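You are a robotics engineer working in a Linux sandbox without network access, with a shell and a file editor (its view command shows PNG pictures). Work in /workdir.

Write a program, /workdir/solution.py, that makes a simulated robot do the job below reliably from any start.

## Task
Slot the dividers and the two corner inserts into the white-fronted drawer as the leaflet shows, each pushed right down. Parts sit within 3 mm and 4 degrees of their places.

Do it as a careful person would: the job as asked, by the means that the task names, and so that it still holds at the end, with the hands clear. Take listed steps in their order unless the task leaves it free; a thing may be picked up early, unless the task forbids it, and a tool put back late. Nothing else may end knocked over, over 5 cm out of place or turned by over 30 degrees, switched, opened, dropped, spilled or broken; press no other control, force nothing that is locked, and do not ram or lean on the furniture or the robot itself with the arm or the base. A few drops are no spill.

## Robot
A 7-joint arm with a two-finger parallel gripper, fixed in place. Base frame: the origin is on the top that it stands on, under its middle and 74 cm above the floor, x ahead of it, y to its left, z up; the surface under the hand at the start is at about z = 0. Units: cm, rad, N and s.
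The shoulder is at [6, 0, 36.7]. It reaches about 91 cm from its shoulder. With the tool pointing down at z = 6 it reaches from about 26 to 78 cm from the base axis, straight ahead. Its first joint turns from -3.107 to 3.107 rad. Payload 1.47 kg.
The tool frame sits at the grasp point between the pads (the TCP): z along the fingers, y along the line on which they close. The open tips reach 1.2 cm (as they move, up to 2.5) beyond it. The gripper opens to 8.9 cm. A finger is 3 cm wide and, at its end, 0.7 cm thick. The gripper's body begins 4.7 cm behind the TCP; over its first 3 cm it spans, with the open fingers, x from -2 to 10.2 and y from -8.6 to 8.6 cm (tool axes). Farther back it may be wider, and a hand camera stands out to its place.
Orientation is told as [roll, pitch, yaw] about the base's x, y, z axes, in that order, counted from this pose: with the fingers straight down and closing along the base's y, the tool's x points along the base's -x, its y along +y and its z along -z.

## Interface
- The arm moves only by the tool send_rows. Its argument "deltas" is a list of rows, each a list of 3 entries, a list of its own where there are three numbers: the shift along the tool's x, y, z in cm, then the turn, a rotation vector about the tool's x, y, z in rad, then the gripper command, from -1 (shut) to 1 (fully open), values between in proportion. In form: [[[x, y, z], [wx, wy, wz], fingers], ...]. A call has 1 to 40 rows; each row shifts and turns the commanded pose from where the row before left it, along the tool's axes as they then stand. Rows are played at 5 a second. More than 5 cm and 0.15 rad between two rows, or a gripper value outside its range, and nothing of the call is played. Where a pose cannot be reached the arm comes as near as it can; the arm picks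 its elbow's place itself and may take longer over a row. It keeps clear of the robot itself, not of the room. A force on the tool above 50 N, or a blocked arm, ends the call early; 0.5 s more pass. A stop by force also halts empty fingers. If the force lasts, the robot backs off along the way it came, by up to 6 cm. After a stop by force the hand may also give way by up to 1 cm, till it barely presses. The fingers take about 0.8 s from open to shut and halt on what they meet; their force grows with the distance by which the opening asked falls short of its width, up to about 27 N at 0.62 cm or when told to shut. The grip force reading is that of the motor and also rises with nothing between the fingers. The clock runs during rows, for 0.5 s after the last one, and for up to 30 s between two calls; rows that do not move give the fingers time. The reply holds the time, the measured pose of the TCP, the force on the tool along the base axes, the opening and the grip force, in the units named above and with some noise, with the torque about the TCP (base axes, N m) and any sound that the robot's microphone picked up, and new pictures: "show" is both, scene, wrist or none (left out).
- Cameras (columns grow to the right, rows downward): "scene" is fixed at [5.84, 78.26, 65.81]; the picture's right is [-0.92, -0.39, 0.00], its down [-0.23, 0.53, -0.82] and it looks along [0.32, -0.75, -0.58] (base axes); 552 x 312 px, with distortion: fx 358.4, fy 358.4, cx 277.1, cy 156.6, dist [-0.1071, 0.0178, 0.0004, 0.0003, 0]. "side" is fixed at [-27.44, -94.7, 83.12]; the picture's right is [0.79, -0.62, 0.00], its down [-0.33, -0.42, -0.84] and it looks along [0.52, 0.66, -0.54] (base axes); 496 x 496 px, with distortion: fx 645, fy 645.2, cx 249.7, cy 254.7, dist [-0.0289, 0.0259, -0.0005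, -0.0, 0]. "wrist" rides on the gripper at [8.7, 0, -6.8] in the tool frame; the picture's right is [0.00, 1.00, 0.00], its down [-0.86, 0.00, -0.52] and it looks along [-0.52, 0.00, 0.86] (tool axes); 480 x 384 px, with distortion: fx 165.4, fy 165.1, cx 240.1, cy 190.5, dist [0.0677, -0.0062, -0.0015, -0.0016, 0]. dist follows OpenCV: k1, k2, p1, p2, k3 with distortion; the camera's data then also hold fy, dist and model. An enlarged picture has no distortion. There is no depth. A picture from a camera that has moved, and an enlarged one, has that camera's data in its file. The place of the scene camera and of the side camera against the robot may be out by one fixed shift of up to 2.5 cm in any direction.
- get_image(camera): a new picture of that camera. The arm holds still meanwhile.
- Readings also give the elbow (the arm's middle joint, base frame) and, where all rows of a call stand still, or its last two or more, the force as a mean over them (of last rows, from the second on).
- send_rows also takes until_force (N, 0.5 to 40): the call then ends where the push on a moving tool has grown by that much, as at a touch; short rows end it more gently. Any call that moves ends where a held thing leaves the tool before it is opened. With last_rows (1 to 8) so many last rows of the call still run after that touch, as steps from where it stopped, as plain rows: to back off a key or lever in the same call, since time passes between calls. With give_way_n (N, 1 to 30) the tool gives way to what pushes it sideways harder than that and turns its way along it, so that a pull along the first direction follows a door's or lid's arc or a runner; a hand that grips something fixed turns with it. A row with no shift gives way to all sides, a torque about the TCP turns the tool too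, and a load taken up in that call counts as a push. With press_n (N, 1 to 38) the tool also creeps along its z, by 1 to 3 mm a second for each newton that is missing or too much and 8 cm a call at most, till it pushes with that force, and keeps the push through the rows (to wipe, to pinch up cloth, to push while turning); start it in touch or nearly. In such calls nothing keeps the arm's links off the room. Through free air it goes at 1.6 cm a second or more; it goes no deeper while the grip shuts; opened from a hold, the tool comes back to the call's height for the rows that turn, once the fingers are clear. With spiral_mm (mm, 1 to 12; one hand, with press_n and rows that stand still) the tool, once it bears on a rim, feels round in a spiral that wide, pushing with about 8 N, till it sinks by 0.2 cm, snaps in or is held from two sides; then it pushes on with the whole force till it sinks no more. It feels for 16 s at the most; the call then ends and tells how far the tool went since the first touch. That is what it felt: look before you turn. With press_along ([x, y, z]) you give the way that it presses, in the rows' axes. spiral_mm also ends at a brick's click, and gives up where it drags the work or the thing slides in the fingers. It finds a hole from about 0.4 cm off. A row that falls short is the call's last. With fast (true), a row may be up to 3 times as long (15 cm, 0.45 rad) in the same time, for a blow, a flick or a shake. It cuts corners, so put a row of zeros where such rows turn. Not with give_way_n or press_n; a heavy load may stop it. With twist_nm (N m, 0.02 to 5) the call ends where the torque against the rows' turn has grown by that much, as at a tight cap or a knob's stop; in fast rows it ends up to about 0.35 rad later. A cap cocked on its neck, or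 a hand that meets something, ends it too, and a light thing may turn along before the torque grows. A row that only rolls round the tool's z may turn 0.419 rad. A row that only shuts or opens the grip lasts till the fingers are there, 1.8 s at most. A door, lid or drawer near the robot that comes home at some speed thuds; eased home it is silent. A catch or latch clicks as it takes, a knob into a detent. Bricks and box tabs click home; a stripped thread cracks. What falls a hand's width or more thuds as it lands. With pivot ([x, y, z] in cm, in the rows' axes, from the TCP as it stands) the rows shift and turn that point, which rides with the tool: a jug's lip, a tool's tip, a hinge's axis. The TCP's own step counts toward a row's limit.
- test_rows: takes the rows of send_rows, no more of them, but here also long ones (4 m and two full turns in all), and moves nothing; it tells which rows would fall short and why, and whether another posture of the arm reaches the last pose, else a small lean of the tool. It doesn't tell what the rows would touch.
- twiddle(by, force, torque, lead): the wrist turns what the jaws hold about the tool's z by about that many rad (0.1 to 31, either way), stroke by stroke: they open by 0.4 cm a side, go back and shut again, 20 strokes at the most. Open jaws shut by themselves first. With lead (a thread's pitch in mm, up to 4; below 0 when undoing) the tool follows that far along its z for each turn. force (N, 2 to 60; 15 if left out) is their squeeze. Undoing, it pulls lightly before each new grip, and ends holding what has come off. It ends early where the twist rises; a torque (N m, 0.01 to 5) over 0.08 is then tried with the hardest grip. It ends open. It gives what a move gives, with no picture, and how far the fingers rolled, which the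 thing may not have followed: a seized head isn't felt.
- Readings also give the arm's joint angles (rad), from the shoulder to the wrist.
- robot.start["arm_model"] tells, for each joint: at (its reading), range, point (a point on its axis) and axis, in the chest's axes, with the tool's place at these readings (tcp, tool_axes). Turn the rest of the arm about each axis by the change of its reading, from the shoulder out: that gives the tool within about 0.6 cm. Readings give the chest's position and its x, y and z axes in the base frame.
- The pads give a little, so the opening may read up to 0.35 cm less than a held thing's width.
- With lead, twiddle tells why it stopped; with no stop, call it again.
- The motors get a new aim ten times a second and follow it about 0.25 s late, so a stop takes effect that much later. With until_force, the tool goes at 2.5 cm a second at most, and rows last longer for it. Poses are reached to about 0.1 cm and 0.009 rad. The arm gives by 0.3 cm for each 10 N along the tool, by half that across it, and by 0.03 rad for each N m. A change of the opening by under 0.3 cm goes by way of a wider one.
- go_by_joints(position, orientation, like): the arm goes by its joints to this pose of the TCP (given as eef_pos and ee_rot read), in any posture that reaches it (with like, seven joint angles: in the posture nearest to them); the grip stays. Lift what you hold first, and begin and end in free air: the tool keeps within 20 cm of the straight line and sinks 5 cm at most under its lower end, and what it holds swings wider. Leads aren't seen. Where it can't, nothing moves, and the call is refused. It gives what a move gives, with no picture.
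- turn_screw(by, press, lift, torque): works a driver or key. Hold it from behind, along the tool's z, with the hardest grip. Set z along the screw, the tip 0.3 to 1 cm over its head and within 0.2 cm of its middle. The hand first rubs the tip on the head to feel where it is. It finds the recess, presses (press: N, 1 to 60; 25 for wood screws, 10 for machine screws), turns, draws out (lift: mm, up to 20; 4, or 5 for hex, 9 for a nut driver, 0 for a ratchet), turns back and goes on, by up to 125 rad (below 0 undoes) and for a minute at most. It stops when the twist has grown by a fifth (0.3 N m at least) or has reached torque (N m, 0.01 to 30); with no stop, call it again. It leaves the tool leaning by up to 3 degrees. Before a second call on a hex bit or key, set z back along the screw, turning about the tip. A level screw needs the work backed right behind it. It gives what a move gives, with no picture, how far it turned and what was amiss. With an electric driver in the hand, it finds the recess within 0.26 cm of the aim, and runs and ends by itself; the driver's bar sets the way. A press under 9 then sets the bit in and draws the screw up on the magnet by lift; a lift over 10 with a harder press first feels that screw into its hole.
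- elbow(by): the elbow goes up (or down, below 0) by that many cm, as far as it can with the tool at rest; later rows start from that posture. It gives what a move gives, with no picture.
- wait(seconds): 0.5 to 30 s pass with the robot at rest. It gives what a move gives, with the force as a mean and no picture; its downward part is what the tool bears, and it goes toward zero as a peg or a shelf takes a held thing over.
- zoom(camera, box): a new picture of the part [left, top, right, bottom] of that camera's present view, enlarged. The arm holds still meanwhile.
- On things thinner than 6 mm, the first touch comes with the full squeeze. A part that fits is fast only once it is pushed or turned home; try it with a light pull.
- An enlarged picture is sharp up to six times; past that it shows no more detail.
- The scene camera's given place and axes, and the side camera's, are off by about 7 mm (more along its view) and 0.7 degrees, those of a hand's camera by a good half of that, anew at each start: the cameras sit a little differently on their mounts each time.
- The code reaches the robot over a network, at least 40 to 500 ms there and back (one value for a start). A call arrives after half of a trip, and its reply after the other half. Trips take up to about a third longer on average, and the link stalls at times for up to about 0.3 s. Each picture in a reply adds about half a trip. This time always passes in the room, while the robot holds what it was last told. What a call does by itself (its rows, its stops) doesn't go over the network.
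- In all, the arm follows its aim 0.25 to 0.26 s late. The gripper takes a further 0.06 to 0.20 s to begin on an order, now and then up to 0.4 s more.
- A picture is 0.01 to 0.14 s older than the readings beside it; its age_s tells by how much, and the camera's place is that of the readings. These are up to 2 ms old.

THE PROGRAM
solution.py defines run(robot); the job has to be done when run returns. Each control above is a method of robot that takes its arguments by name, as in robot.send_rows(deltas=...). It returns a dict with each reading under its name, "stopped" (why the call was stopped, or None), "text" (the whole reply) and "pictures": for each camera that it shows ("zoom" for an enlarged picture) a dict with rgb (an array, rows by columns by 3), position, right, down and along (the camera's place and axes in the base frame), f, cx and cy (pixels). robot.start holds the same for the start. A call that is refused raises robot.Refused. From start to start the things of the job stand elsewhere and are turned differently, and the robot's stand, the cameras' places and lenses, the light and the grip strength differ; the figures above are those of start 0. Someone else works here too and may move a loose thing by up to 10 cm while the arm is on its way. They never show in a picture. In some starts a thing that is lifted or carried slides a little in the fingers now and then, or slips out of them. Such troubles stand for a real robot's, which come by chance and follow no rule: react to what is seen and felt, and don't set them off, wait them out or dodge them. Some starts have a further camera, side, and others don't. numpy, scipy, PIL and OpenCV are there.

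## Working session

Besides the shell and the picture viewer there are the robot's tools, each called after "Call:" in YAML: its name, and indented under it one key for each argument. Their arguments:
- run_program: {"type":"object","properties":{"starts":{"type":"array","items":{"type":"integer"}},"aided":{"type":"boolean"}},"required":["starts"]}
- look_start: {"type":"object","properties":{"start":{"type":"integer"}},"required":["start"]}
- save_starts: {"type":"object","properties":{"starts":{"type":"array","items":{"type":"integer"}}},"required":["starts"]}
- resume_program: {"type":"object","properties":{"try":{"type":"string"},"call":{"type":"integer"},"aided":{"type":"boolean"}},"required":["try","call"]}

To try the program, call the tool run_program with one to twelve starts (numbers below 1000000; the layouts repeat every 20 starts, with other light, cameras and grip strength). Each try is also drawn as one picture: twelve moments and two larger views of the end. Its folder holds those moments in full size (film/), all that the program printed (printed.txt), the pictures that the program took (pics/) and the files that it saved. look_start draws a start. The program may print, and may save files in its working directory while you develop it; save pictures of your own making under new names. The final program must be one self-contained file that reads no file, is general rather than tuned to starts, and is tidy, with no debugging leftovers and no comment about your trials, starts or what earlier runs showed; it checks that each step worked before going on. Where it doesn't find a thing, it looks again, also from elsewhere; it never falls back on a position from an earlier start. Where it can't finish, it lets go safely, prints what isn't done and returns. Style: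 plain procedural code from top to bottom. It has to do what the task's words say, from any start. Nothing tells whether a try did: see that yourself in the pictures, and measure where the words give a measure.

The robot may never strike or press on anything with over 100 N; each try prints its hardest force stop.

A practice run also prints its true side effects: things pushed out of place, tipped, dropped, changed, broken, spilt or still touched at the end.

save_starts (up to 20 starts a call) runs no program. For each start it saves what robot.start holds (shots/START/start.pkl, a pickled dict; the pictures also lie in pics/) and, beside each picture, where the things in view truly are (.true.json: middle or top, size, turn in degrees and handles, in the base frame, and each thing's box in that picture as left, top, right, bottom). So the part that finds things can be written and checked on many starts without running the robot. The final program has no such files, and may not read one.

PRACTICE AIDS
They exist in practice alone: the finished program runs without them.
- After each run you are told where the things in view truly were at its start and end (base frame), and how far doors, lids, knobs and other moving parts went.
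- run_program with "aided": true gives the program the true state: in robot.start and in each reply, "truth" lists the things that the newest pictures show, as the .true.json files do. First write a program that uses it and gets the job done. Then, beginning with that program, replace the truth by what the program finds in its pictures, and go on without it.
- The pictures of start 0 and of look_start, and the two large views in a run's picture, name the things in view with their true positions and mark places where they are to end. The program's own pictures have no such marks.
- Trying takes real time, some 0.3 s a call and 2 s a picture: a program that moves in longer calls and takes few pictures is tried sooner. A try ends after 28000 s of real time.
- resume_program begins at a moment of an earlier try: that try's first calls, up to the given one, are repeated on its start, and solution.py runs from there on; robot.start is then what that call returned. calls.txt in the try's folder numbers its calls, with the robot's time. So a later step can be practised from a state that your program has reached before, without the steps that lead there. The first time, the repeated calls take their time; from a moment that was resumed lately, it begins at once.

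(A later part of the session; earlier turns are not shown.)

```bash
cd /workdir && cat src/a_geo.py src/d_arm.py
```

```text
"""Fit the dividers and the corner inserts into the white-fronted drawer.

All things are found with the hand camera, by fitting models of the kit to its
pictures. Lengths are in cm. A pose is a 4 x 4 matrix. The drawer's frame has
its origin under the middle of the inside, on the board that it stands on, with
x away from the white front and z up.
"""
from functools import lru_cache
from itertools import islice

import cv2
import numpy as np
from scipy.ndimage import gaussian_filter1d, map_coordinates
from scipy.optimize import least_squares
from scipy.spatial.transform import Rotation

PI = np.pi
X, Y, Z = np.eye(3)

# The widest opening of the fingers, and heights at which the empty hand and a carried part clear all on the board.
OPEN, ALOFT, CARRY_HEIGHT = 8.9, 16.0, 10.8

# The drawer, and about how high the top of its board is.
BOARD_TOP = 0.9
INNER_X, INNER_Y, WALL, RIM, FLOOR = 12.0, 15.0, 1.3, 7.0, 0.8
FRONT_X, FRONT_Y, FRONT_TOP = -15.0, 17.5, 8.2
PITCH_X, PITCH_Y, GROOVE, GROOVE_DEPTH = 6.0, 7.5, 0.68, 0.6

# The parts. A divider's x runs along it, away from the end that goes into the wall.
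THICK, HEIGHT = 0.6, 5.5
CUP = np.array([6.8, 5.4, 6.2])
DIVIDERS = {  # length, places of the notches, edge that they open to, colour
    "lengthwise": (24.9, (-6.0, 0.0, 6.0), 1, "orange"),
    "long": (30.9, (-7.5, 0.0, 7.5), -1, "walnut"),
    "medium": (16.8, (-0.45, 7.05), -1, "walnut"),
    "short": (9.3, (3.3,), -1, "walnut"),
}

# Where along each divider the fingers have room once it is in the drawer.
HANDLES = {"lengthwise": 0.0, "long": 2.3, "medium": 1.9, "short": -0.5}

# Brightness, warmth and redness, as sums of the logarithms of red, green and blue.
TONES = np.array([[1 / 3, 1 / 3, 1 / 3], [1, 0, -1], [1, -2, 1]])

# Tones against those of the maple drawer: their means, their spreads, and how the warmth fades in brighter light.
COLOURS = {
    "orange": ((-0.38, 0.345, 0.02), (0.27, 0.078, 0.036), 0.19),
    "walnut": ((-0.83, 0.075, 0.15), (0.26, 0.073, 0.025), 0.06),
    "white": ((-0.03, -0.28, 0.088), (0.35, 0.07, 0.022), 0.14),
    "teal": ((-0.90, -0.73, -0.265), (0.35, 0.16, 0.12), 0.2),
    "board": ((-0.34, 0.03, 0.083), (0.19, 0.04, 0.017), 0.02),
    "maple": ((-0.13, 0.022, 0.01), (0.25, 0.055, 0.026), 0.22),
    "maple in shade": ((-0.42, 0.19, -0.02), (0.22, 0.05, 0.028), 0.03),
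    "other": ((-0.70, -0.05, 0.05), (1.00, 0.30, 0.15), 0.0),
}

# The leaflet's steps in their order: part, x and y of its middle, turn of its x.
LEAFLET = [
    ("lengthwise", 0.0, -7.5, 0.0),
    ("lengthwise", 0.0, 0.0, 0.0),
    ("lengthwise", 0.0, 7.5, 0.0),
    ("long", 6.0, 0.0, PI / 2),
    ("medium", 0.0, 7.05, -PI / 2),
    ("medium", -6.0, -7.05, PI / 2),
    ("short", -6.0, 10.8, -PI / 2),
    ("short", 0.0, -10.8, PI / 2),
    ("teal", 9.15, -11.4, PI / 2),
    ("white", 9.15, 11.4, -PI / 2),
]


# ---------------------------------------------------------------- poses

def pose(place=(0, 0, 0), turn=(0, 0, 0)):
    """Pose from a place and a rotation vector. Stacks of them give a stack."""
    place, turn = np.broadcast_arrays(np.asarray(place, float), np.asarray(turn, float))
    T = np.zeros(place.shape[:-1] + (4, 4))
    T[..., :3, :3] = Rotation.from_rotvec(turn.copy()).as_matrix()
    T[..., :3, 3] = place
    T[..., 3, 3] = 1
    return T


def frame(place, axes):
    """Pose from a place and three axes that may be rounded."""
    u, _, vt = np.linalg.svd(np.array(axes, float).T)
    T = pose(place)
    T[:3, :3] = u @ vt
    return T


def inv(T):
    return np.linalg.inv(T)


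def carry(T, points):
    """Points given in the frame T, as seen from the frame that T is given in."""
    return np.asarray(points, float) @ np.swapaxes(T[..., :3, :3], -1, -2) + (
        T[:3, 3] if T.ndim == 2 else T[:, None, :3, 3])


def turn_of(T):
    return Rotation.from_matrix(T[:3, :3]).as_rotvec()


def unit(v):
    return v / (np.linalg.norm(v, axis=-1, keepdims=True) + 1e-12)


def raised(T, height):
    return pose(height * Z) @ T


def turned(T, turn):
    """The pose T turned where it is, by a rotation vector in the base frame."""
    return pose(T[:3, 3], turn) @ pose(-T[:3, 3]) @ T


def tilt_of(T):
    """The angle between a frame's z and the vertical."""
    return np.arccos(np.clip(T[..., 2, 2], -1, 1))


def slant_of(tool):
    """The angle between the fingers and straight down."""
    return PI - tilt_of(tool)


def yaw_of(T):
    return np.arctan2(T[1, 0], T[0, 0])


def hand_pose(place, yaw=0.0, pitch=0.0, roll=0.0):
    """Fingers down, camera toward yaw. At a pitch of 0.54 the camera looks straight down."""
    yaw, pitch, roll = (np.multiply.outer(angle, axis) for angle, axis in ((yaw, Z), (pitch, Y), (roll, X)))
    return pose(place, yaw) @ pose(turn=PI * X) @ pose(turn=pitch) @ pose(turn=roll)


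def backed(tool, distance):
    """The tool's pose drawn back along its fingers."""
    return tool @ pose(-distance * Z)


# ---------------------------------------------------------------- shapes

def edge(start, end, face=0 * Z, flank=0 * Z, bright=0 * Z):
    """An edge with, where they are known, the normals of its two faces and the way to its brighter side."""
    return np.array([start, end, face, flank, bright], float)


def sample_edges(edges, step=0.6):
    samples = []
    for a, b, *ways in edges:
        n = max(2, int(np.linalg.norm(b - a) / step))
        samples += [(a + (b - a) * (k + 0.5) / n, unit(b - a), *ways) for k in range(n)]
    return dict(zip(("points", "along", "face", "flank", "bright"), np.array(samples).transpose(1, 0, 2)))


def box(corner, other):
    return np.minimum(corner, other), np.maximum(corner, other)


def fill_boxes(boxes, step):
    """Points spread evenly through boxes."""
    points = []
    for lo, hi in np.array(boxes, float):
        counts = np.maximum(np.rint((hi - lo) / step), 1).astype(int)
        points += [lo + (hi - lo) * (np.array(cell) + 0.5) / counts for cell in np.ndindex(*counts)]
    return np.array(points)


def cover_boxes(boxes, step):
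    """Points spread over the faces of boxes."""
    points = []
    for lo, hi in boxes:
        lines = [np.linspace(a, b, 2 + int((b - a) / step)) for a, b in zip(lo, hi)]
        grid = np.stack(np.meshgrid(*lines), -1).reshape(-1, 3)
        points.append(grid[((grid == lo) | (grid == hi)).any(1)])
    return np.vstack(points)


def drawer_shape():
    a, b = INNER_X, INNER_Y
    edges = [edge([x, -16.5, FRONT_TOP], [x, 16.5, FRONT_TOP]) for x in (FRONT_X, -a - WALL)]
    edges.append(edge([a + WALL, -b, RIM], [a + WALL, b, RIM]))
    boxes = [box([FRONT_X, -FRONT_Y, 0], [-a - WALL, FRONT_Y, FRONT_TOP]), box([-a, -b, 0], [a, b, FLOOR])]
    for s in (-1, 1):
        edges.append(edge([-a, s * (b + WALL), RIM], [a, s * (b + WALL), RIM], bright=-s * Y))
        for out, run, half, span, pitch in ((s * X, Y, a, b, PITCH_Y), (s * Y, X, b, a, PITCH_X)):
            stops = [-span - WALL, -pitch, 0, pitch, span + WALL]
            outer = (half + WALL) * out + RIM * Z
            boxes.append(box((half + GROOVE_DEPTH) * out + stops[0] * run, outer + stops[-1] * run))
            for u0, u1 in zip(stops, stops[1:]):
                boxes.append(box(half * out + (u0 + GROOVE / 2) * run, outer + (u1 - GROOVE / 2) * run))
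                edges.append(edge(half * out + (max(u0, -span) + 0.8) * run + RIM * Z,
                                  half * out + (min(u1, span) - 0.8) * run + RIM * Z))
            for u in stops[1:-1]:
                for e in (-1, 1):
                    foot = half * out + (u + e * GROOVE / 2) * run
                    edges.append(edge(foot + 1.6 * Z, foot + 6.0 * Z, bright=e * run))
    return dict(sample_edges(edges), boxes=np.array(boxes), colour="maple", cup=False)


def divider_shape(length, notches, side, colour):
    a, t, h, c, n = length / 2, THICK / 2, HEIGHT / 2, 0.3, GROOVE / 2
    outline = [(a - c, h), (a, h - c), (a, c - h), (a - c, -h), (c - a, -h), (-a, c - h), (-a, h - c), (c - a, h)]
    for u in notches:
        outline += [(u - n - 0.18, h), (u - n, h - 0.4), (u - n, 0), (u + n, 0), (u + n, h - 0.4), (u + n + 0.18, h)]
    edges = []
    for (u0, v0), (u1, v1) in zip(outline, outline[1:] + outline[:1]):
        edges.append(edge([u0, -t, side * v0], [u0, t, side * v0]))
        if np.hypot(u1 - u0, v1 - v0) > 0.75 or v0 == v1 == 0:
            out = np.array([v0 - v1, 0, side * (u1 - u0)])
            edges += [edge([u0, y, side * v0], [u1, y, side * v1], y * Y, out) for y in (-t, t)]
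    stops = [-a - n, *notches, a + n]
    boxes = [box([-a, -t, 0], [a, t, -side * h])]
    boxes += [box([u0 + n, -t, 0], [u1 - n, t, side * h]) for u0, u1 in zip(stops, stops[1:])]
    return dict(sample_edges(edges, 0.5), boxes=np.array(boxes), body=fill_boxes(boxes, 1.6),
                half=np.array([a, t, h]), colour=colour, cup=False)


def cup_shape(colour):
    """An insert: a cup with round corners that is narrower at its foot."""
    a, b, h = CUP / 2
    wall, taper = 0.25, 0.27
    edges, boxes = [], [box([0.4 - a, 0.4 - b, -h], [a - 0.4, b - 0.4, wall - h])]
    for out, run, half, span in ((X, Y, a, b), (-X, Y, a, b), (Y, X, b, a), (-Y, X, b, a)):
        for inset, z, flank, bright in ((0, h, out, 0 * Z), (wall, h, -out, out), (taper, -h, out, 0 * Z)):
            middle, reach = (half - inset) * out + z * Z, (span - inset - 0.55) * run
            edges.append(edge(middle - reach, middle + reach, z * Z, flank, bright))
        beside = np.cross(Z, out)
        corner = (half - 0.13) * out + (span - 0.13) * beside
        edges.append(edge(corner + h * Z, corner - taper * (out + beside) - h * Z, out, beside))
        for inset, z in ((0.1, h), (0.3, -h)):
            reach = (span - inset - 0.3) * run
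            boxes.append(box((half - inset) * out - reach, (half - inset - 0.15) * out + reach + z * Z))
    return dict(sample_edges(edges, 0.4), boxes=np.array(boxes), body=fill_boxes(boxes, 2.2),
                half=CUP / 2, colour=colour, cup=True)


SHAPES = {name: divider_shape(*sizes) for name, sizes in DIVIDERS.items()}
SHAPES.update(drawer=drawer_shape(), teal=cup_shape("teal"), white=cup_shape("white"))


def tip_reach(opening):
    """How far the fingertips stand beyond the TCP."""
    return np.sqrt(5.5 ** 2 - (opening / 2 - 0.9) ** 2) - 3.0


def hand_boxes(opening):
    """The wrist, the gripper, its camera and its fingers as boxes in the tool's frame."""
    y, z = opening / 2, tip_reach(opening)
    boxes = [([-4.2, -5.8, -30.0], [4.2, 5.8, -9.0]), ([-2.2, -5.4, -9.0], [2.2, 5.4, -4.7]),
             ([6.9, -1.6, -10.5], [11.8, 1.6, -6.2])]
    for lo, hi in (([-1.55, y, z - 4.0], [1.55, y + 0.72, z]), ([-0.95, y, z - 4.0], [0.95, y + 1.3, z - 1.1]),
                   ([-1.6, y, z - 5.0], [1.6, y + 1.8, z - 3.9]), ([-1.6, y, z - 8.0], [1.6, y + 4.1, z - 5.0])):
        boxes += [(lo, hi), ([lo[0], -hi[1], lo[2]], [hi[0], -lo[1], hi[2]])]
    return np.array(boxes, float)


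@lru_cache
def hand_points(opening):
    boxes = hand_boxes(opening)
    return np.vstack([cover_boxes(boxes[:1], 2.0), cover_boxes(boxes[1:3], 1.0), cover_boxes(boxes[3:], 0.75)])


def clearance(points, bodies, far=1.0):
    """About how far each point is from the bodies (pose, boxes), up to far. It is below 0 inside them."""
    flat = points.reshape(-1, 3)
    gap, (x, y, z) = np.full(len(flat), far), flat.T.copy()
    for T, boxes in bodies:
        lo, hi = boxes[:, 0].min(0), boxes[:, 1].max(0)
        middle, reach = carry(T, (lo + hi) / 2), np.abs(T[:3, :3]) @ ((hi - lo) / 2 + far)
        near = np.flatnonzero((z < middle[2] + reach[2]) & (abs(y - middle[1]) < reach[1]) & (abs(x - middle[0]) < reach[0]))
        if len(near):
            local = carry(inv(T), flat[near]).T.copy()
            gaps = [np.maximum(lo[:, None] - local, local - hi[:, None]).max(0) for lo, hi in boxes]
            gap[near] = np.minimum(gap[near], np.min(gaps, 0))
    return gap.reshape(points.shape[:-1])


def ray_entry(eye, rays, T, boxes, shrink=0.0):
    """At what multiple of each ray it first enters one of the boxes of a body at T (inf if never)."""
    start = carry(inv(T), eye)
    rays = rays @ T[:3, :3]
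    rays = np.where(np.abs(rays) < 1e-9, 1e-9, rays)

    def span(lo, hi, some):
        t0, t1 = (lo + shrink - start) / some, (hi - shrink - start) / some
        return np.minimum(t0, t1).max(1), np.maximum(t0, t1).min(1)

    near, far = span(boxes[:, 0].min(0), boxes[:, 1].max(0), rays)
    index = np.flatnonzero((near < far) & (far > 0))
    first = np.full(len(rays), np.inf)
    for lo, hi in boxes:
        near, far = span(lo, hi, rays[index])
        first[index] = np.where((near < far) & (near > 0), np.minimum(first[index], near), first[index])
    return first


# ---------------------------------------------------------------- the arm's posture

def arm_model(start):
    """The arm's geometry, with joint ranges that keep it off its stops, off itself and high over the table."""
    model = start["arm_model"]
    low, high = np.array(model["range"]).T + [[0.3], [-0.3]]
    low[1:5], high[1:5] = (-1.2, -2.2, 0.5, -2.2), (1.2, 2.2, 2.85, 2.2)
    return dict(axis=unit(np.array(model["axis"])), point=np.array(model["point"]), at=np.array(model["at"]),
                tool=frame(model["tcp"], model["tool_axes"]), low=low, high=high,
                chest=frame(start["chest position"], start["chest axes"]))


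def arm_state(arm, angles):
    """The tool's poses and Jacobians (in m and rad) for a stack of joint angles."""
    T, joints = np.tile(arm["chest"], (len(angles), 1, 1)), []
    for axis, point, turns in zip(arm["axis"], arm["point"], (angles - arm["at"]).T):
        joints.append((T[:, :3, :3] @ axis, carry(T, [point])[:, 0]))
        T = T @ pose(point, np.outer(turns, axis)) @ pose(-point)
    T = T @ arm["tool"]
    return T, np.stack([np.hstack([np.cross(axis, T[:, :3, 3] - point) / 100, axis]) for axis, point in joints], -1)


def track(arm, angles, goal, rounds=3):
    """The joint angles that the arm comes to on its way to a goal, and by how much they miss it."""
    for _ in range(rounds):
        T, J = arm_state(arm, angles)
        turn = Rotation.from_matrix(goal[:3, :3] @ np.swapaxes(T[:, :3, :3], 1, 2)).as_rotvec()
        miss = np.hstack([(goal[:3, 3] - T[:, :3, 3]) / 100, turn])
        across = np.swapaxes(J, 1, 2)
        step = (across @ np.linalg.solve(J @ across + 1e-4 * np.eye(6), miss[..., None]))[..., 0]
        angles = angles + step / np.maximum(np.abs(step).max(1, keepdims=True) / 0.3, 1)
    return angles, np.linalg.norm(miss, axis=1)


def strain(arm, angles):
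    """How far postures pass the joints' ranges, or lean the upper arm far to the left."""
    beyond = np.maximum(arm["low"] - angles, angles - arm["high"]).max(-1)
    lean = np.sin(angles[..., 1]) * (np.sin(angles[..., 0]) - 0.3 * np.cos(angles[..., 0]))
    return np.maximum(np.maximum(beyond, 1.5 * (lean - 0.42)), 0)


def postures(arm, goal, rng, count):
    """Joint angles that put the tool at the goal, with the elbow leaning more or less to either side."""
    bearing = np.arctan2(goal[1, 3], goal[0, 3] - arm["point"][0, 0])
    arm_roll, wrist_roll = rng.uniform(-2.1, 2.1, (2, count))
    seeds = [bearing, 0, 0, 2.6, 0, 0.4, 0] + rng.normal(size=(count, 7)) * [0.3, 0.3, 0, 0.2, 0, 0.6, 0]
    seeds[:, 0] -= arm_roll
    seeds[:, 1], seeds[:, 2], seeds[:, 4] = -0.3 * arm_roll * wrist_roll, arm_roll, wrist_roll
    seeds[:, 6] = (bearing - yaw_of(goal) - 0.7 * wrist_roll + PI) % (2 * PI) - PI
    angles, miss = track(arm, seeds, goal, 14)
    return angles[(miss < 0.002) & (strain(arm, angles) < 0.15)]


def effort(arm, angles, path):
    """How hard a path is from each of the postures: joints that race, come near their stops or fall short."""
    worst = np.zeros((3, len(angles)))
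    for goal in path:
        before = angles
        angles, miss = track(arm, angles, goal)
        worst = np.maximum(worst, [np.abs(angles - before).max(1), 2 * strain(arm, angles), 30 * miss])
    return worst.sum(0)


def free_height(job):
    """The height at which the empty hand clears all parts. One that has gone astray may stick up a good way."""
    tops = [(15 if "drawer" in job else 0) if part["pose"] is None else carry(part["pose"], part["shape"]["points"])[:, 2].max()
            for part in job["parts"]]
    return max(ALOFT, max(tops) + 5.5)


def at_least(height, T):
    return raised(T, max(height - T[2, 3], 0))


def hazard(job, starts, ends):
    """The cost of straight ways of the joints: their length, the hand's straying from free air, refused postures."""
    angles = np.linspace(*np.broadcast_arrays(starts, ends), 12)
    corners = [[0, -5.2, 2], [0, 5.2, 2], [0, -8.6, -5], [0, 8.6, -5], [11.8, 0, -6.2], [11.8, 0, -10.5]]
    x, y, z = carry(arm_state(job["arm"], angles.reshape(-1, 7))[0], corners).T
    stray = np.max([free_height(job) - 3.5 - z, x - 47 - 0.45 * np.minimum(z, 25), 17 - x, z - 55,
                    np.minimum(np.abs(y - job["board"][1, 3]) - 49, 20 - z)], 0)
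    stray = np.maximum(stray, 0).max(0).reshape(angles.shape[:-1]).mean(0)
    shunned = sum(np.exp(-((angles[1:] - posture) ** 2).sum(-1) / 0.1).max(0) for posture in job["shunned"])
    return 0.5 * stray + shunned + 0.015 * np.abs(ends - starts).max(-1)


def plan_route(job, goal, plans):
    """Plan a way of the joints to free air at or above the goal, to arrive in a posture that suits one of the plans.

    A plan is a list of goals to go through from there. Gives the postures on
    the way, that plan and its cost.
    """
    arm, rng, now = job["arm"], job["rng"], np.array(job["reply"]["joint angles"])
    goal = at_least(free_height(job), goal)
    lasts = postures(arm, goal, rng, 150)
    if not len(lasts):
        return [], plans[0], np.inf
    efforts = np.array([effort(arm, lasts, path_through(goal, plan, 2.0)) for plan in plans])
    best = np.argsort(efforts.min(0) + 0.01 * np.abs(lasts - now).max(1))[:25]
    lasts, efforts = lasts[best], efforts[:, best]
    y = (job["aim"][1, 3] + goal[1, 3]) / 2
    hubs = np.vstack([now] + [postures(arm, hand_pose([38, y, z], yaw), rng, 12)
                              for z in (free_height(job) + 8, 34) for yaw in (-1.2, 0, 1.2)])
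    costs = hazard(job, now, hubs)[:, None] + hazard(job, hubs[:, None], lasts) + efforts.min(0)
    hub, last = np.unravel_index(costs.argmin(), costs.shape)
    route = [posture for a, b in ((now, hubs[hub]), (hubs[hub], lasts[last]))
             for posture in np.linspace(a, b, 1 + int(np.ceil(np.abs(b - a).max() / 1.0)))[1:]]
    return route, plans[efforts[:, last].argmin()], costs.min()


# ---------------------------------------------------------------- moving

def go_by_joints(job, goal, like):
    """Go to the goal in about that posture. Tells whether the arm got there."""
    orientation = Rotation.from_matrix((goal @ pose(turn=PI * Y))[:3, :3]).as_euler("xyz")
    try:
        job["reply"] = job["robot"].go_by_joints(position=goal[:3, 3].tolist(), orientation=orientation.tolist(),
                                                 like=np.asarray(like, float).tolist())
    except job["robot"].Refused as why:
        note("     ! refused", goal[:3, 3], np.array(like), np.array(job["reply"]["joint angles"]), why)
        return False
    job["aim"] = tool_of(job["reply"]) if job["reply"]["stopped"] else goal
    return not job["reply"]["stopped"]


def between(start, goal, share):
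    return pose(share * (goal - start)[:3, 3]) @ start @ pose(turn=share * turn_of(inv(start) @ goal))


def path_through(start, goals, step):
    """Poses in straight lines from start through the goals, a row apart."""
    path = [start]
    for goal in goals:
        start = path[-1]
        gap = inv(start) @ goal
        n = int(np.ceil(max(np.linalg.norm(gap[:3, 3]) / step, np.linalg.norm(turn_of(gap)) / 0.12, 0.5)))
        path += [between(start, goal, k / n) for k in range(1, n + 1)]
    return path


def ways(start, goal):
    """Lists of goals that lead from start to the goal. Where the hand has far to turn, it may turn either way."""
    if abs(turn_of(goal @ inv(start))[2]) < 1.7:
        return [[goal]]
    middle = between(start, goal, 0.5)
    return [[middle, goal], [turned(middle, PI * Z), goal]]


def move(job, goals, step=3.5, rest=2, **options):
    """Move the tool through the goals. Tells whether it got to the last without a stop.

    job["aim"] follows the robot's commanded pose, from which the next rows count.
    """
    path = path_through(job["aim"], goals, step)
    path += path[-1:] * rest
    for first in range(0, len(path) - 1, 40):
        piece = path[first:first + 41]
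        steps = [inv(a) @ b for a, b in zip(piece, piece[1:])]
        rows = [[step[:3, 3].tolist(), turn_of(step).tolist(), job["grip"]] for step in steps]
        reply = job["reply"] = job["robot"].send_rows(deltas=rows, **options)
        tool = tool_of(reply)
        if "row's line" in (reply["stopped"] or ""):
            passed = np.array(path_through(piece[0], piece[1:], 0.05))
            job["aim"] = passed[np.argmin(np.linalg.norm(passed[:, :3, 3] - tool[:3, 3], axis=1))]
            return False
        if reply["stopped"] or "press_n" in options or any(key.startswith("out of reach") for key in reply):
            job["aim"] = tool
            return False
        job["aim"] = piece[-1]
    return True


def set_grip(job, opening):
    """Open the fingers to a width, or with 0 shut them. Gives the width that they come to."""
    job["grip"] = grip_for(opening)
    move(job, [job["aim"]], rest=3)
    return job["reply"]["opening"]


def grip_for(opening):
    return float(np.clip(opening / 4.43 - 1, -1, 1))


def feel(job, goal, force, step=0.4):
    """Move to the goal, but stop at a touch. Tells whether the way was free."""
    return move(job, [goal], step, rest=1, until_force=force)


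def creep(job, goal, force):
    """Come slowly to the goal through free air, and take out what the readings show to be amiss."""
    for _ in range(3):
        if not feel(job, goal, force, 0.3):
            return False
        miss = inv(goal) @ tool_of(job["reply"])
        shift, turn = miss[:3, 3] * 0.4, turn_of(miss) * (np.abs(turn_of(miss)) > 0.0055)
        job["aim"] = goal @ pose(shift, turn)
        if np.linalg.norm(miss[:2, 3]) < 0.12 and not turn.any():
            break
    return True


def height_over(job, T):
    """How far the tool is above the pose T."""
    return job["reply"]["eef_pos"][2] - T[2, 3]


def rise(job):
    if job["aim"][2, 3] < free_height(job) - 0.1:
        move(job, [at_least(free_height(job), job["aim"])], rest=0)


def travel(job, goal, opening, plans=([],)):
    """Take the empty hand to a goal aloft, in a posture that suits one of the plans for later. Gives that plan."""
    rise(job)
    for _ in range(5):
        route, plan, cost = plan_route(job, goal, plans)
        for posture in route:
            if not go_by_joints(job, arm_state(job["arm"], posture[None])[0][0], posture):
                job["shunned"].append(posture)
                break
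        else:
            break
    job["grip"] = grip_for(opening)
    move(job, [at_least(free_height(job), goal), goal], rest=3)
    return plan


def picture(job):
    return make_view(job["robot"].get_image(camera="wrist")["pictures"]["wrist"], job["reply"], job["mount"])


def closeup(job, view, spot, radius):
    """An enlarged picture of what the hand camera's present view shows around a spot."""
    pixel, depth = project(view, spot)
    size = np.array(view["image"].shape[1::-1])
    half = np.clip(view["f"][0] * radius / depth / size[1], 0.1, 0.4) * size
    corner = np.clip(pixel - half, 0, size - 1 - 2 * half)
    reply = job["robot"].zoom(camera="wrist", box=[int(edge) for edge in (*corner, *(corner + 2 * half))])
    return make_view(reply["pictures"]["zoom"], job["reply"], job["mount"])


def look(job, goal):
    travel(job, at_least(free_height(job), goal), OPEN)
    return picture(job)
```

```bash
cd /workdir && cat src/e_world.py src/f_plan.py
```

```text
# ---------------------------------------------------------------- what is where

class Stuck(Exception):
    """The job can't go on."""


SURVEY = [  # places, yaws, pitches and rolls of the hand in the drawer's frame
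    ([-2, -40, 19], 0, 0.3, 0), ([5, -26, 18], 0, 0.45, 0), ([0, -10, 17], 0, 0.15, -0.4), ([3, 0, 18], -PI / 2, 0.5, 0),
    ([3, 0, 18], PI / 2, 0.2, 0), ([0, 10, 17], 0, 0.15, 0.4), ([5, 26, 18], 0, 0.45, 0), ([-2, 40, 19], 0, 0.3, 0)]


def known(job, but=None):
    """The drawer and the parts whose places are known, as (pose, shape)."""
    return [(job["drawer"], SHAPES["drawer"])] + [
        (part["pose"], part["shape"]) for part in job["parts"] if part is not but and part["pose"] is not None]


def solids(things):
    return [(T, shape["boxes"]) for T, shape in things]


def block(T, shape):
    """A thing as a body to keep off, with a cup's hollow filled."""
    return T, np.array([box(-CUP / 2, CUP / 2)]) if shape["cup"] else shape["boxes"]


def racks(job):
    """The rails that the dividers stand between, as bodies."""
    rails = []
    for part in job["parts"]:
        if not part["shape"]["cup"] and part["home"] is not None:
            a, _, h = part["shape"]["half"]
            rails.append((part["home"], np.array([box([-0.8 * a, 0.4 * s, -h], [0.8 * a, 1.2 * s, 1 - h]) for s in (-1, 1)])))
    return rails


def ground(job):
    """The board and the table as a body."""
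    return job["board"], np.array([box([-17.8, -44, -2], [16.2, 44, 0]), box([-60, -90, -20], [60, 90, -BOARD_TOP])])


def obstacles(job, but):
    """All that the hand must keep off, other than one part, as bodies."""
    tray = job["board"], np.array([box([-30, 45.8, -1], [30, 80, 5]), box([-30, 50, -1], [30, 80, 14])])
    leaflet = job["board"] @ pose([17.8, 0, -BOARD_TOP], 0.45 * Y), np.array([box([0, -22, 0], [8, 22, 30])])
    stand = np.eye(4), np.array([box([-20, -18, 0], [12, 18, 11]), box([-5, -8, 0], [13, 8, 45])])
    return [block(*thing) for thing in known(job, but)] + racks(job) + [ground(job), tray, leaflet, stand]


def standing(job, shape, place, yaw):
    """The pose of a part that stands on the board at a place."""
    return pose([place[0], place[1], job["board"][2, 3] + shape["half"][2]], yaw * Z)


def seats_of(job, part):
    """The poses that a part may have in the drawer."""
    x, y, yaw = part["seat"]
    turns = [0] if part["kind"] in ("medium", "short") else [0, PI]
    return [job["drawer"] @ pose([x, y, FLOOR + part["shape"]["half"][2]], (yaw + turn) * Z) for turn in turns]


def move_drawer(job, T):
    """Note a new pose of the drawer, which takes the fitted parts along."""
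    for part in job["parts"]:
        if part["fitted"]:
            part["pose"] = T @ inv(job["drawer"]) @ part["pose"]
    job["drawer"] = T


def overview(job, y):
    """Find the drawer in a picture from high above, looking from other places too if need be."""
    for shift in (0, -14, 14, -28):
        view = look(job, hand_pose([38, y + shift, 32], 0, 0.3))
        T, share = search_drawer(view, job["rng"])
        note("overview", T[:3, 3], round(share, 2))
        if share > 0.3:
            return view, pose([T[0, 3], T[1, 3], job["board"][2, 3]], yaw_of(T) * Z)
    raise Stuck("the drawer can't be found")


def survey_views(job):
    return [look(job, job["board"] @ hand_pose(*stop)) for stop in SURVEY]


def survey(job):
    """Look the board over: find the drawer, correct the camera's mount by it, and find the parts."""
    go_by_joints(job, hand_pose([38, 0, 32], 0, 0.3), [0, -0.8, 0, 2.8, 0, 0.9, 0])
    view, job["board"] = overview(job, 0)
    views = [view] + survey_views(job)
    job["drawer"], share = fit_pose(views, SHAPES["drawer"], job["board"], [1, 1, 0.3, 0, 0, 0.05], [],
                                    [12, 8, 5, 3, 2, 1.5], [0.5, 0.5, 0.5, 0.01, 0.01, 0.01])
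    if share < 0.5:
        raise Stuck("the drawer doesn't look as it should")
    job.update(board=job["drawer"], mount=inv(view["given"]) @ view["camera"], maple=maple_colour(view, job["drawer"]))
    note("drawer", job["drawer"][:3, 3], np.degrees(yaw_of(job["drawer"])), round(share, 2))
    for part in job["parts"]:
        T, share = refine(job, views, part, search_part(job, views, part, True)[0], True)
        score = evidence(job, views, part, T)
        note("found", part["kind"], round(score, 2), round(share, 2), terr(job, part, T))
        if score > 0.3 and share > 0.45:
            part.update(pose=T, home=T, settled=True)


def refine(job, views, part, T, level, reaches=(6, 4, 3, 2)):
    """Fit a part to the views from the pose T, if level as standing on the board. Also gives the share of edges found."""
    slack = [0.5, 0.5, 0, 0, 0, 0.05] if level else [0.5, 0.5, 0.5, 0.2, 0.08, 0.08]
    start = standing(job, part["shape"], T[:2, 3], yaw_of(T)) if level else T
    return fit_pose(views, part["shape"], start, slack, solids(known(job, part)) + racks(job), reaches)


def evidence(job, views, part, T):
    backdrops = [backdrop(view, part["shape"]["colour"], job["maple"], known(job, part)) for view in views]
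    gaps = clearance(carry(T, part["shape"]["points"]), solids(known(job, part)) + racks(job) + [ground(job)], 3.0)
    return (part_score(views, backdrops, part["shape"], T[None], 1) - unrest(gaps[None]))[0]


def confirm(job, views, part):
    """Bring the pose of a standing part up to date. Tells whether the last of the views shows it there."""
    T, share = refine(job, views, part, part["pose"], True)
    score = evidence(job, views[-1:], part, T)
    note("  confirm", len(views), round(score, 2), round(share, 2), terr(job, part, T))
    part["settled"] = share > 0.42 and score > (0.2 if part["shape"]["cup"] else -0.35)
    if part["settled"]:
        part["pose"] = T
    return part["settled"]


def lookouts(job, spot):
    """Poses of the hand for looking at a spot from four sides."""
    middle = job["board"][1, 3]
    side = 1 if spot[1] < middle else -1
    for x, y, yaw in ((-4, 9, 0), (-4, -9, 0), (-8, 3, -PI / 2), (8, -3, PI / 2)):
        y = np.clip(spot[1] + side * y, middle - 50, middle + 42)
        x = np.clip(spot[0] + x, max((30 if yaw else 35) - 0.3 * abs(y), 24), 46)
        yield hand_pose([x, y, ALOFT + 1.5], side * yaw, 0.3)


def identify(job, part, views, closeups):
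    """The pose that suits a part best, whichever way it lies, with the share of its edges found and its score."""
    shape = part["shape"]

    def polish(T, level=False):
        T, share = refine(job, closeups, part, refine(job, views, part, T, level, (3, 2))[0], level, (4, 3, 2))
        return T, share, evidence(job, views + closeups, part, T)

    def best(fits):
        return max(fits, key=lambda fit: fit[1] + 2 * fit[2])

    fit = best(polish(T) for upright, count in ((True, 2), (False, 4))
               for T in search_part(job, views, part, upright)[:count])
    turns = Rotation.create_group("O" if shape["cup"] else "D2").as_rotvec()
    fit = best([fit] + [polish(fit[0] @ pose(turn=turn)) for turn in turns])
    if tilt_of(fit[0]) < 0.2 and abs(fit[0][2, 3] - job["board"][2, 3] - shape["half"][2]) < 0.5:
        level = polish(fit[0], True)
        if level[1] > fit[1] - 0.06 and level[2] > fit[2] - 0.1:
            return level
    return fit


def locate(job, part):
    """Find a part: where it stood, else around where it was last, else anywhere. Gives pictures of it."""
    spot = (job["aim"] if part["pose"] is None else part["pose"])[:3, 3]
    if part["settled"]:
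        views = [look(job, next(lookouts(job, spot)))]
        if confirm(job, views, part):
            return views
    part["pose"] = None
    for attempt in range(7):
        spot = np.array([spot[0], spot[1], min(spot[2], RIM)])
        views, closeups = [], []
        for tool in lookouts(job, spot):
            views.append(look(job, tool))
            closeups.append(closeup(job, views[-1], spot, min(part["shape"]["half"][0] + 4, 13)))
        T, share, score = identify(job, part, views, closeups)
        note("  search", attempt, round(score, 2), round(share, 2), terr(job, part, T), job["reply"]["time"], case=(job, part, T))
        if min(share, score) > 0.3 and share + score > 1.0 - 0.04 * attempt and np.linalg.norm(T[:3, 3] - spot) < 4.5:
            part.update(pose=T, settled=tilt_of(T) < 0.001)
            return views
        if score < 0.35 or attempt % 3 == 2:
            views += survey_views(job)
            T = max((search_part(job, views, part, upright)[0] for upright in (True, False)),
                    key=lambda T: evidence(job, views, part, T))
        spot = T[:3, 3]
    raise Stuck(f"the {part['kind']} part can't be found")


def check_drawer(job, view, held):
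    """Bring the drawer's pose up to date by a picture from just above it. Tells whether the picture shows it."""
    bodies, slack = solids(known(job)[1:] + [held]), [0.5, 0.5, 0, 0, 0, 0.03]
    T, share = fit_pose([view], SHAPES["drawer"], job["drawer"], slack, bodies, [6, 3, 2, 1.5])
    if share < 0.4:
        T = search_drawer(view, job["rng"])[0]
        T = pose([T[0, 3], T[1, 3], job["board"][2, 3]], yaw_of(T) * Z)
        T, share = fit_pose([view], SHAPES["drawer"], T, slack, bodies[-1:], [6, 3, 2, 1.5])
    note("  drawer", (T - job["drawer"])[:2, 3], np.degrees(yaw_of(T)).round(2), round(share, 2))
    if share > 0.4:
        move_drawer(job, T)
    return share > 0.4


# ---------------------------------------------------------------- planning
# A grasp holds "tool", the tool's pose in the part's frame as the fingers come round it, "held", the part's pose in
# the tool's frame once they have shut, and their "opening" and "width" before and after.

def room(tools, opening, bodies, stride=1):
    """The least gap between the hand and the bodies at each of the tool's poses."""
    return clearance(carry(np.array(tools), hand_points(opening)[::stride]), bodies).min(1)


def hand_fits(tools, opening, bodies, stride=1):
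    """At which of the tool's poses the hand keeps off the bodies. Its tips may just touch what is under them."""
    return room(raised(np.array(tools), 0.2), opening, bodies, stride) > 0.17


def hover_over(tool):
    return at_least(ALOFT, backed(tool, 4.5))


def can_reach(tool, grasp, bodies):
    """Whether the hand has room to come to this pose of the tool, and to open and shut there."""
    way = path_through(tool, [backed(tool, 4.5), hover_over(tool)], 1.0)
    return hand_fits([tool], grasp["width"], bodies).all() and hand_fits(way, grasp["opening"], bodies).all()


def usual_grasps(part):
    """Grasps by which a part can go straight into the drawer."""
    _, b, c = part["shape"]["half"]
    extra, depths = (1.8, (0.3, -0.9)) if part["shape"]["cup"] else (1.2, (0.7,))
    tools = [hand_pose([HANDLES.get(part["kind"], 0), 0, c - depth], yaw) for depth in depths for yaw in (0, PI)]
    return [dict(tool=tool, held=inv(tool), opening=2 * b + extra, width=2 * b) for tool in tools]


def other_grasps(job, shape, T, count=150):
    """Grasps from all sides of a part that lies as in the pose T. The surer ones cost less."""
    rng, grasps = job["rng"], []
    for side in pose(turn=Rotation.create_group("O").as_rotvec()):
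        a, b, c = np.round(np.abs(side[:3, :3].T) @ shape["half"], 2)
        up = (T @ side)[2, :3]
        if 2 * b > OPEN - 1.5 or up[2] < -0.15 or abs(up[1]) > (1 if b < 1 else 0.8):
            continue
        for opening in np.minimum(2 * b + np.array([1.0, 1.8, 2.8]), OPEN):
            x = rng.uniform(-1, 1, count) * max(a - 1.0, 0.5)
            depth = np.exp(rng.uniform(np.log(0.45 if c < 1 else 1.2), np.log(3.0), count))
            pitch = np.arctan2(-up[0], abs(up[2]) + 0.1) * rng.choice([1, 1, 0.5, 0], count)
            pitch = np.clip(pitch + rng.normal(0, 0.45, count) * (rng.random(count) < 0.5), -0.85, 0.85)
            roll = np.clip(-np.arcsin(up[1]) * rng.choice([1, 1, 0.5, 0], count), -0.5, 0.5)
            inner = np.minimum(depth / 2, c)
            places = np.stack([x, 0 * x, c - inner], 1)
            advance = pose(np.outer(depth - inner + b * np.abs(np.sin(roll)) - tip_reach(2 * b), Z))
            tools = side @ hand_pose(places, 0, pitch, roll) @ advance
            held = inv(tools if c < 1 else side @ hand_pose(places, 0, pitch, 0) @ advance)
            play, slant = room(tools, opening, [block(np.eye(4), shape)], 3), slant_of(T @ tools)
            costs = 0.7 * slant ** 2 + 0.8 * abs(roll) + 0.04 * abs(x) - 0.6 * np.log(np.minimum(depth, 2.2)) - 0.8 * play
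            grasps += [dict(tool=tools[k], held=held[k], opening=opening, width=2 * b, cost=costs[k])
                       for k in np.flatnonzero((play > 0.25) & (slant < 1.2))]
    return grasps


def sift(grasps, T, bodies):
    """The grasps of a part at the pose T for which, at a first look, the hand has room."""
    for key in ("width", "opening"):
        sizes, tools = np.array([grasp[key] for grasp in grasps]), np.array([grasp["tool"] for grasp in grasps])
        keep = np.zeros(len(grasps), bool)
        for size in set(sizes):
            keep[sizes == size] = hand_fits(T @ tools[sizes == size], size, bodies, 7)
        grasps = [grasp for grasp, fits in zip(grasps, keep) if fits]
    return grasps


def resting_places(job, part):
    """Lists of poses to set a part down in: first upright, then such that further grasps can set it upright."""
    shape = part["shape"]
    spots = [carry(job["board"], [x, y, 0]) for x in (-2, 8, -10) for y in (-39, 39)]
    upright = [standing(job, shape, spot, yaw) for spot in spots for yaw in np.arange(4) * PI / 2]
    if shape["cup"]:
        lying = [raised(T, shape["half"][k] - shape["half"][2]) @ pose(turn=PI / 2 * axis)
                 for T in upright for k, axis in ((1, X), (0, Y))]
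        return upright, [T for T in lying if T[:3, 2] @ unit(T[:3, 3]) < -0.5]
    if part["home"] is not None:
        upright = [part["home"], turned(part["home"], PI * Z)]
    on_wall = job["drawer"] @ pose([3.2, INNER_Y + 0.8, RIM + THICK / 2], -PI / 2 * X)
    toppling = [job["board"] @ pose([-0.8, y, 2.9], turn * X) for y in (25, 28, 31) for turn in (-2.25, 2.25)]
    return upright, [on_wall, on_wall @ pose(turn=PI * Z)], toppling


def can_set_down(shape, grasp, end, bodies):
    tool = end @ inv(grasp["held"])
    return (slant_of(tool) < 1.0 and clearance(carry(raised(end, 0.2), shape["points"]), bodies).min() > 0.03
            and can_reach(tool, grasp, bodies))


def carry_plans(shape, grasp, start, end):
    """Lists of the tool's poses that take a part from start up, turn it, and take it across and down to the end."""
    grip, reach = inv(grasp["held"]), shape["half"][0]
    spot = [np.clip(start[0, 3], 15 + reach, 55 - reach), start[1, 3], 0]
    first, second = (pose(spot - T[:3, 3]) @ T for T in (start, end))
    points = np.vstack([shape["points"], carry(grip, hand_points(grasp["width"]))])
    plans = []
    for way in ways(first, second):
        path = np.array(path_through(raised(start, -start[2, 3]), [first, *way, raised(end, -end[2, 3])], 3.0))
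        height = max(CARRY_HEIGHT - carry(path, points)[..., 2].min(), start[2, 3] + 1.5)
        plans.append([start @ grip, *(raised(path, height) @ grip), end @ grip])
    return plans


def choose(job, part, T, pairs):
    """Of pairs of a grasp of a part at T and a pose to take it to, the first that is easy for the arm, with its plans."""
    options = []
    for grasp, end in islice(pairs, 10):
        plans = carry_plans(part["shape"], grasp, T, end)
        options.append(dict(grasp, end=end, plans=plans, cost=plan_route(job, hover_over(T @ grasp["tool"]), plans)[2]))
        if options[-1]["cost"] < 0.5:
            break
    return min((option for option in options if option["cost"] < 2), key=lambda option: option["cost"], default=None)


def insertions(job, part):
    """Pairs of a grasp and a seat for a part that is about upright."""
    T, bodies = part["pose"], obstacles(job, part)
    for grasp in sorted(usual_grasps(part), key=lambda grasp: grasp["tool"][2, 3] + 0.1 * abs(yaw_of(T @ grasp["tool"]))):
        if tilt_of(T) < 0.45 and can_reach(T @ grasp["tool"], grasp, bodies):
            inward = (job["drawer"] - seats_of(job, part)[0])[:3, 3] if part["shape"]["cup"] else X + 0.1 * Y
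            yield grasp, max(seats_of(job, part), key=lambda seat: (seat @ grasp["tool"])[:3, 0] @ inward)


def regrasps(job, part, T, grasps, ends):
    """Pairs of one of the grasps of a part at the pose T, and one of the ends that it can be set down in."""
    bodies = obstacles(job, part)
    slants = np.array([slant_of(ends @ inv(grasp["held"])).min() for grasp in grasps])
    grasps = [grasps[k] for k in np.argsort([grasp["cost"] for grasp in grasps] + 0.7 * slants ** 2) if slants[k] < 1.0]
    for grasp in sift(grasps, T, bodies)[:60]:
        if can_reach(T @ grasp["tool"], grasp, bodies):
            near = sorted(ends, key=lambda end: np.linalg.norm((end - T)[:3, 3]) + 5 * abs(yaw_of(end @ inv(grasp["held"]))))
            yield from islice(((grasp, end) for end in near if can_set_down(part["shape"], grasp, end, bodies)), 1)


def plan_regrasp(job, part, T, grasps):
    """A way to move a part from the pose T to a place where it is better to grasp, if there is one."""
    for ends in resting_places(job, part)[:3 if tilt_of(T) > 2 else 2]:
        if option := choose(job, part, T, regrasps(job, part, T, grasps, np.array(ends))):
            return option
    return None


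def pushes(job, shape, T, way, count=8000):
    """Poses of the shut hand just behind a part that is to slide along a way, the surer ones first."""
    rng, heading = job["rng"], pose(T[:3, 3], np.arctan2(way[1], way[0]) * Z)
    points = carry(inv(heading) @ T, shape["points"])
    rear = points[points[:, 0] < points[:, 0].min() + 2.5]
    quarters = rng.integers(4, size=count)
    tips = rng.uniform(rear.min(0) - [0, 1.6, 0.8], rear.max(0) + [0, 1.6, -0.3], (count, 3))
    tips[:, 0] = rear[:, 0].min() - np.where(quarters % 2, 0.75, 1.55) - rng.uniform(0.3, 1.0, count)
    pitch, roll = rng.normal(0, 0.25, (2, count)) * (rng.random((2, count)) < 0.4)
    tools = backed(hand_pose(tips, quarters * PI / 2, pitch, roll), tip_reach(0))
    before, later = (clearance(carry(inv(pose(ahead * X) @ tools), rear), [(np.eye(4), hand_boxes(0))]).min(1)
                     for ahead in (0, 1.5))
    costs = 0.3 * abs(tips[:, 1]) + abs(pitch) + abs(roll) + 0.3 * tips[:, 2] + 2 * later
    return heading @ tools[[k for k in np.argsort(costs) if before[k] > 0.35 and later[k] < -0.3]]


def perches(job, shape, T, way, count=600):
    """Poses of the shut hand with its tips on top of a part that is to be tipped toward a way, the surer ones first."""
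    rng, points = job["rng"], carry(T, cover_boxes(shape["boxes"], 0.4))
    spots = (points[rng.integers(len(points), size=count)] + rng.normal(0, 0.5, (count, 3))) * [1, 1, 0]
    tools = hand_pose(spots, np.arctan2(way[1], way[0]) + rng.integers(4, size=count) * PI / 2)
    under = np.all(np.abs(carry(inv(tools), points)[..., :2]) < [1.5, 0.7], -1) & (points[:, 2] > points[:, 2].max() - 0.3)
    tools[:, 2, 3] = points[:, 2].max() + tip_reach(0)
    costs = 0.2 * np.abs((spots - T[:3, 3]) @ T[:3, 0]) - np.log(under.sum(1) + 1)
    return tools[[k for k in np.argsort(costs) if under[k].sum() > 3]]


def slides(job, part):
    """Shifts by which a part can slide on the board, the shorter ones first."""
    T, bodies = part["pose"], obstacles(job, part)
    points = carry(raised(T, 0.1), part["shape"]["points"])
    angles = [yaw + k * PI / 2 for yaw in (yaw_of(job["drawer"]), yaw_of(T)) for k in range(4)]
    angles = angles[:4] if abs(np.sin(2 * (angles[4] - angles[0]))) < 0.05 else angles
    for distance in np.arange(2.5, 20, 1.5):
        for angle in angles:
            way = np.array([np.cos(angle), np.sin(angle), 0])
            path = pose(np.outer(np.arange(0, distance + 0.1, 0.5), way))
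            path[:, 2, 3] = np.minimum(np.arange(len(path)) * 0.12, 0.9) * (abs(T[2, 1]) > 0.9)
            clashes = (clearance(carry(path, points), bodies) < -0.1).sum(1)
            x, y, _ = (inv(job["board"]) @ path[-1] @ T)[:3, 3]
            if clashes.max() <= clashes[0] + 4 and abs(x + 0.8) < 16.5 and abs(y) < 42:
                yield distance * way


def plan_stroke(job, part, shift, tip):
    """Where to put the shut fingers to push a part by a shift, or to tip it over that way, if they have room."""
    shape, T, bodies, way = part["shape"], part["pose"], obstacles(job, part), unit(shift)
    tools, shift = (perches(job, shape, T, way), 4 * way) if tip else (pushes(job, shape, T, way), shift + 0.7 * way)
    for tool in tools[hand_fits(tools, 0, bodies, 3)][:30] if len(tools) else []:
        stroke = path_through(hover_over(tool), [backed(tool, 4.5), tool, pose(shift) @ tool], 1.0)
        if hand_fits(stroke, 0, bodies).all() and plan_route(job, stroke[0], [stroke])[2] < 2:
            return dict(tool=tool, shift=shift, tip=tip)
    return None


def plan_shove(job, part):
    """A stroke that slides a part to where it can be grasped, else one that tips it over, else any that moves it."""
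    T, shifts = part["pose"], list(slides(job, part))
    grasps, tried = other_grasps(job, part["shape"], T), []
    for shift in shifts:
        if all(unit(shift) @ way < 0.999 for way in tried) and plan_regrasp(job, part, pose(shift) @ T, grasps):
            tried.append(unit(shift))
            if option := plan_stroke(job, part, shift, False):
                return option
    tries = [(shift, True) for shift in shifts[:4] if abs(unit(shift) @ T[:3, 1]) > 0.9 and not part["shape"]["cup"]]
    tries += [(shift, False) for shift in job["rng"].permutation(shifts[:14])]
    return next(filter(None, (plan_stroke(job, part, *each) for each in tries)), None)
```

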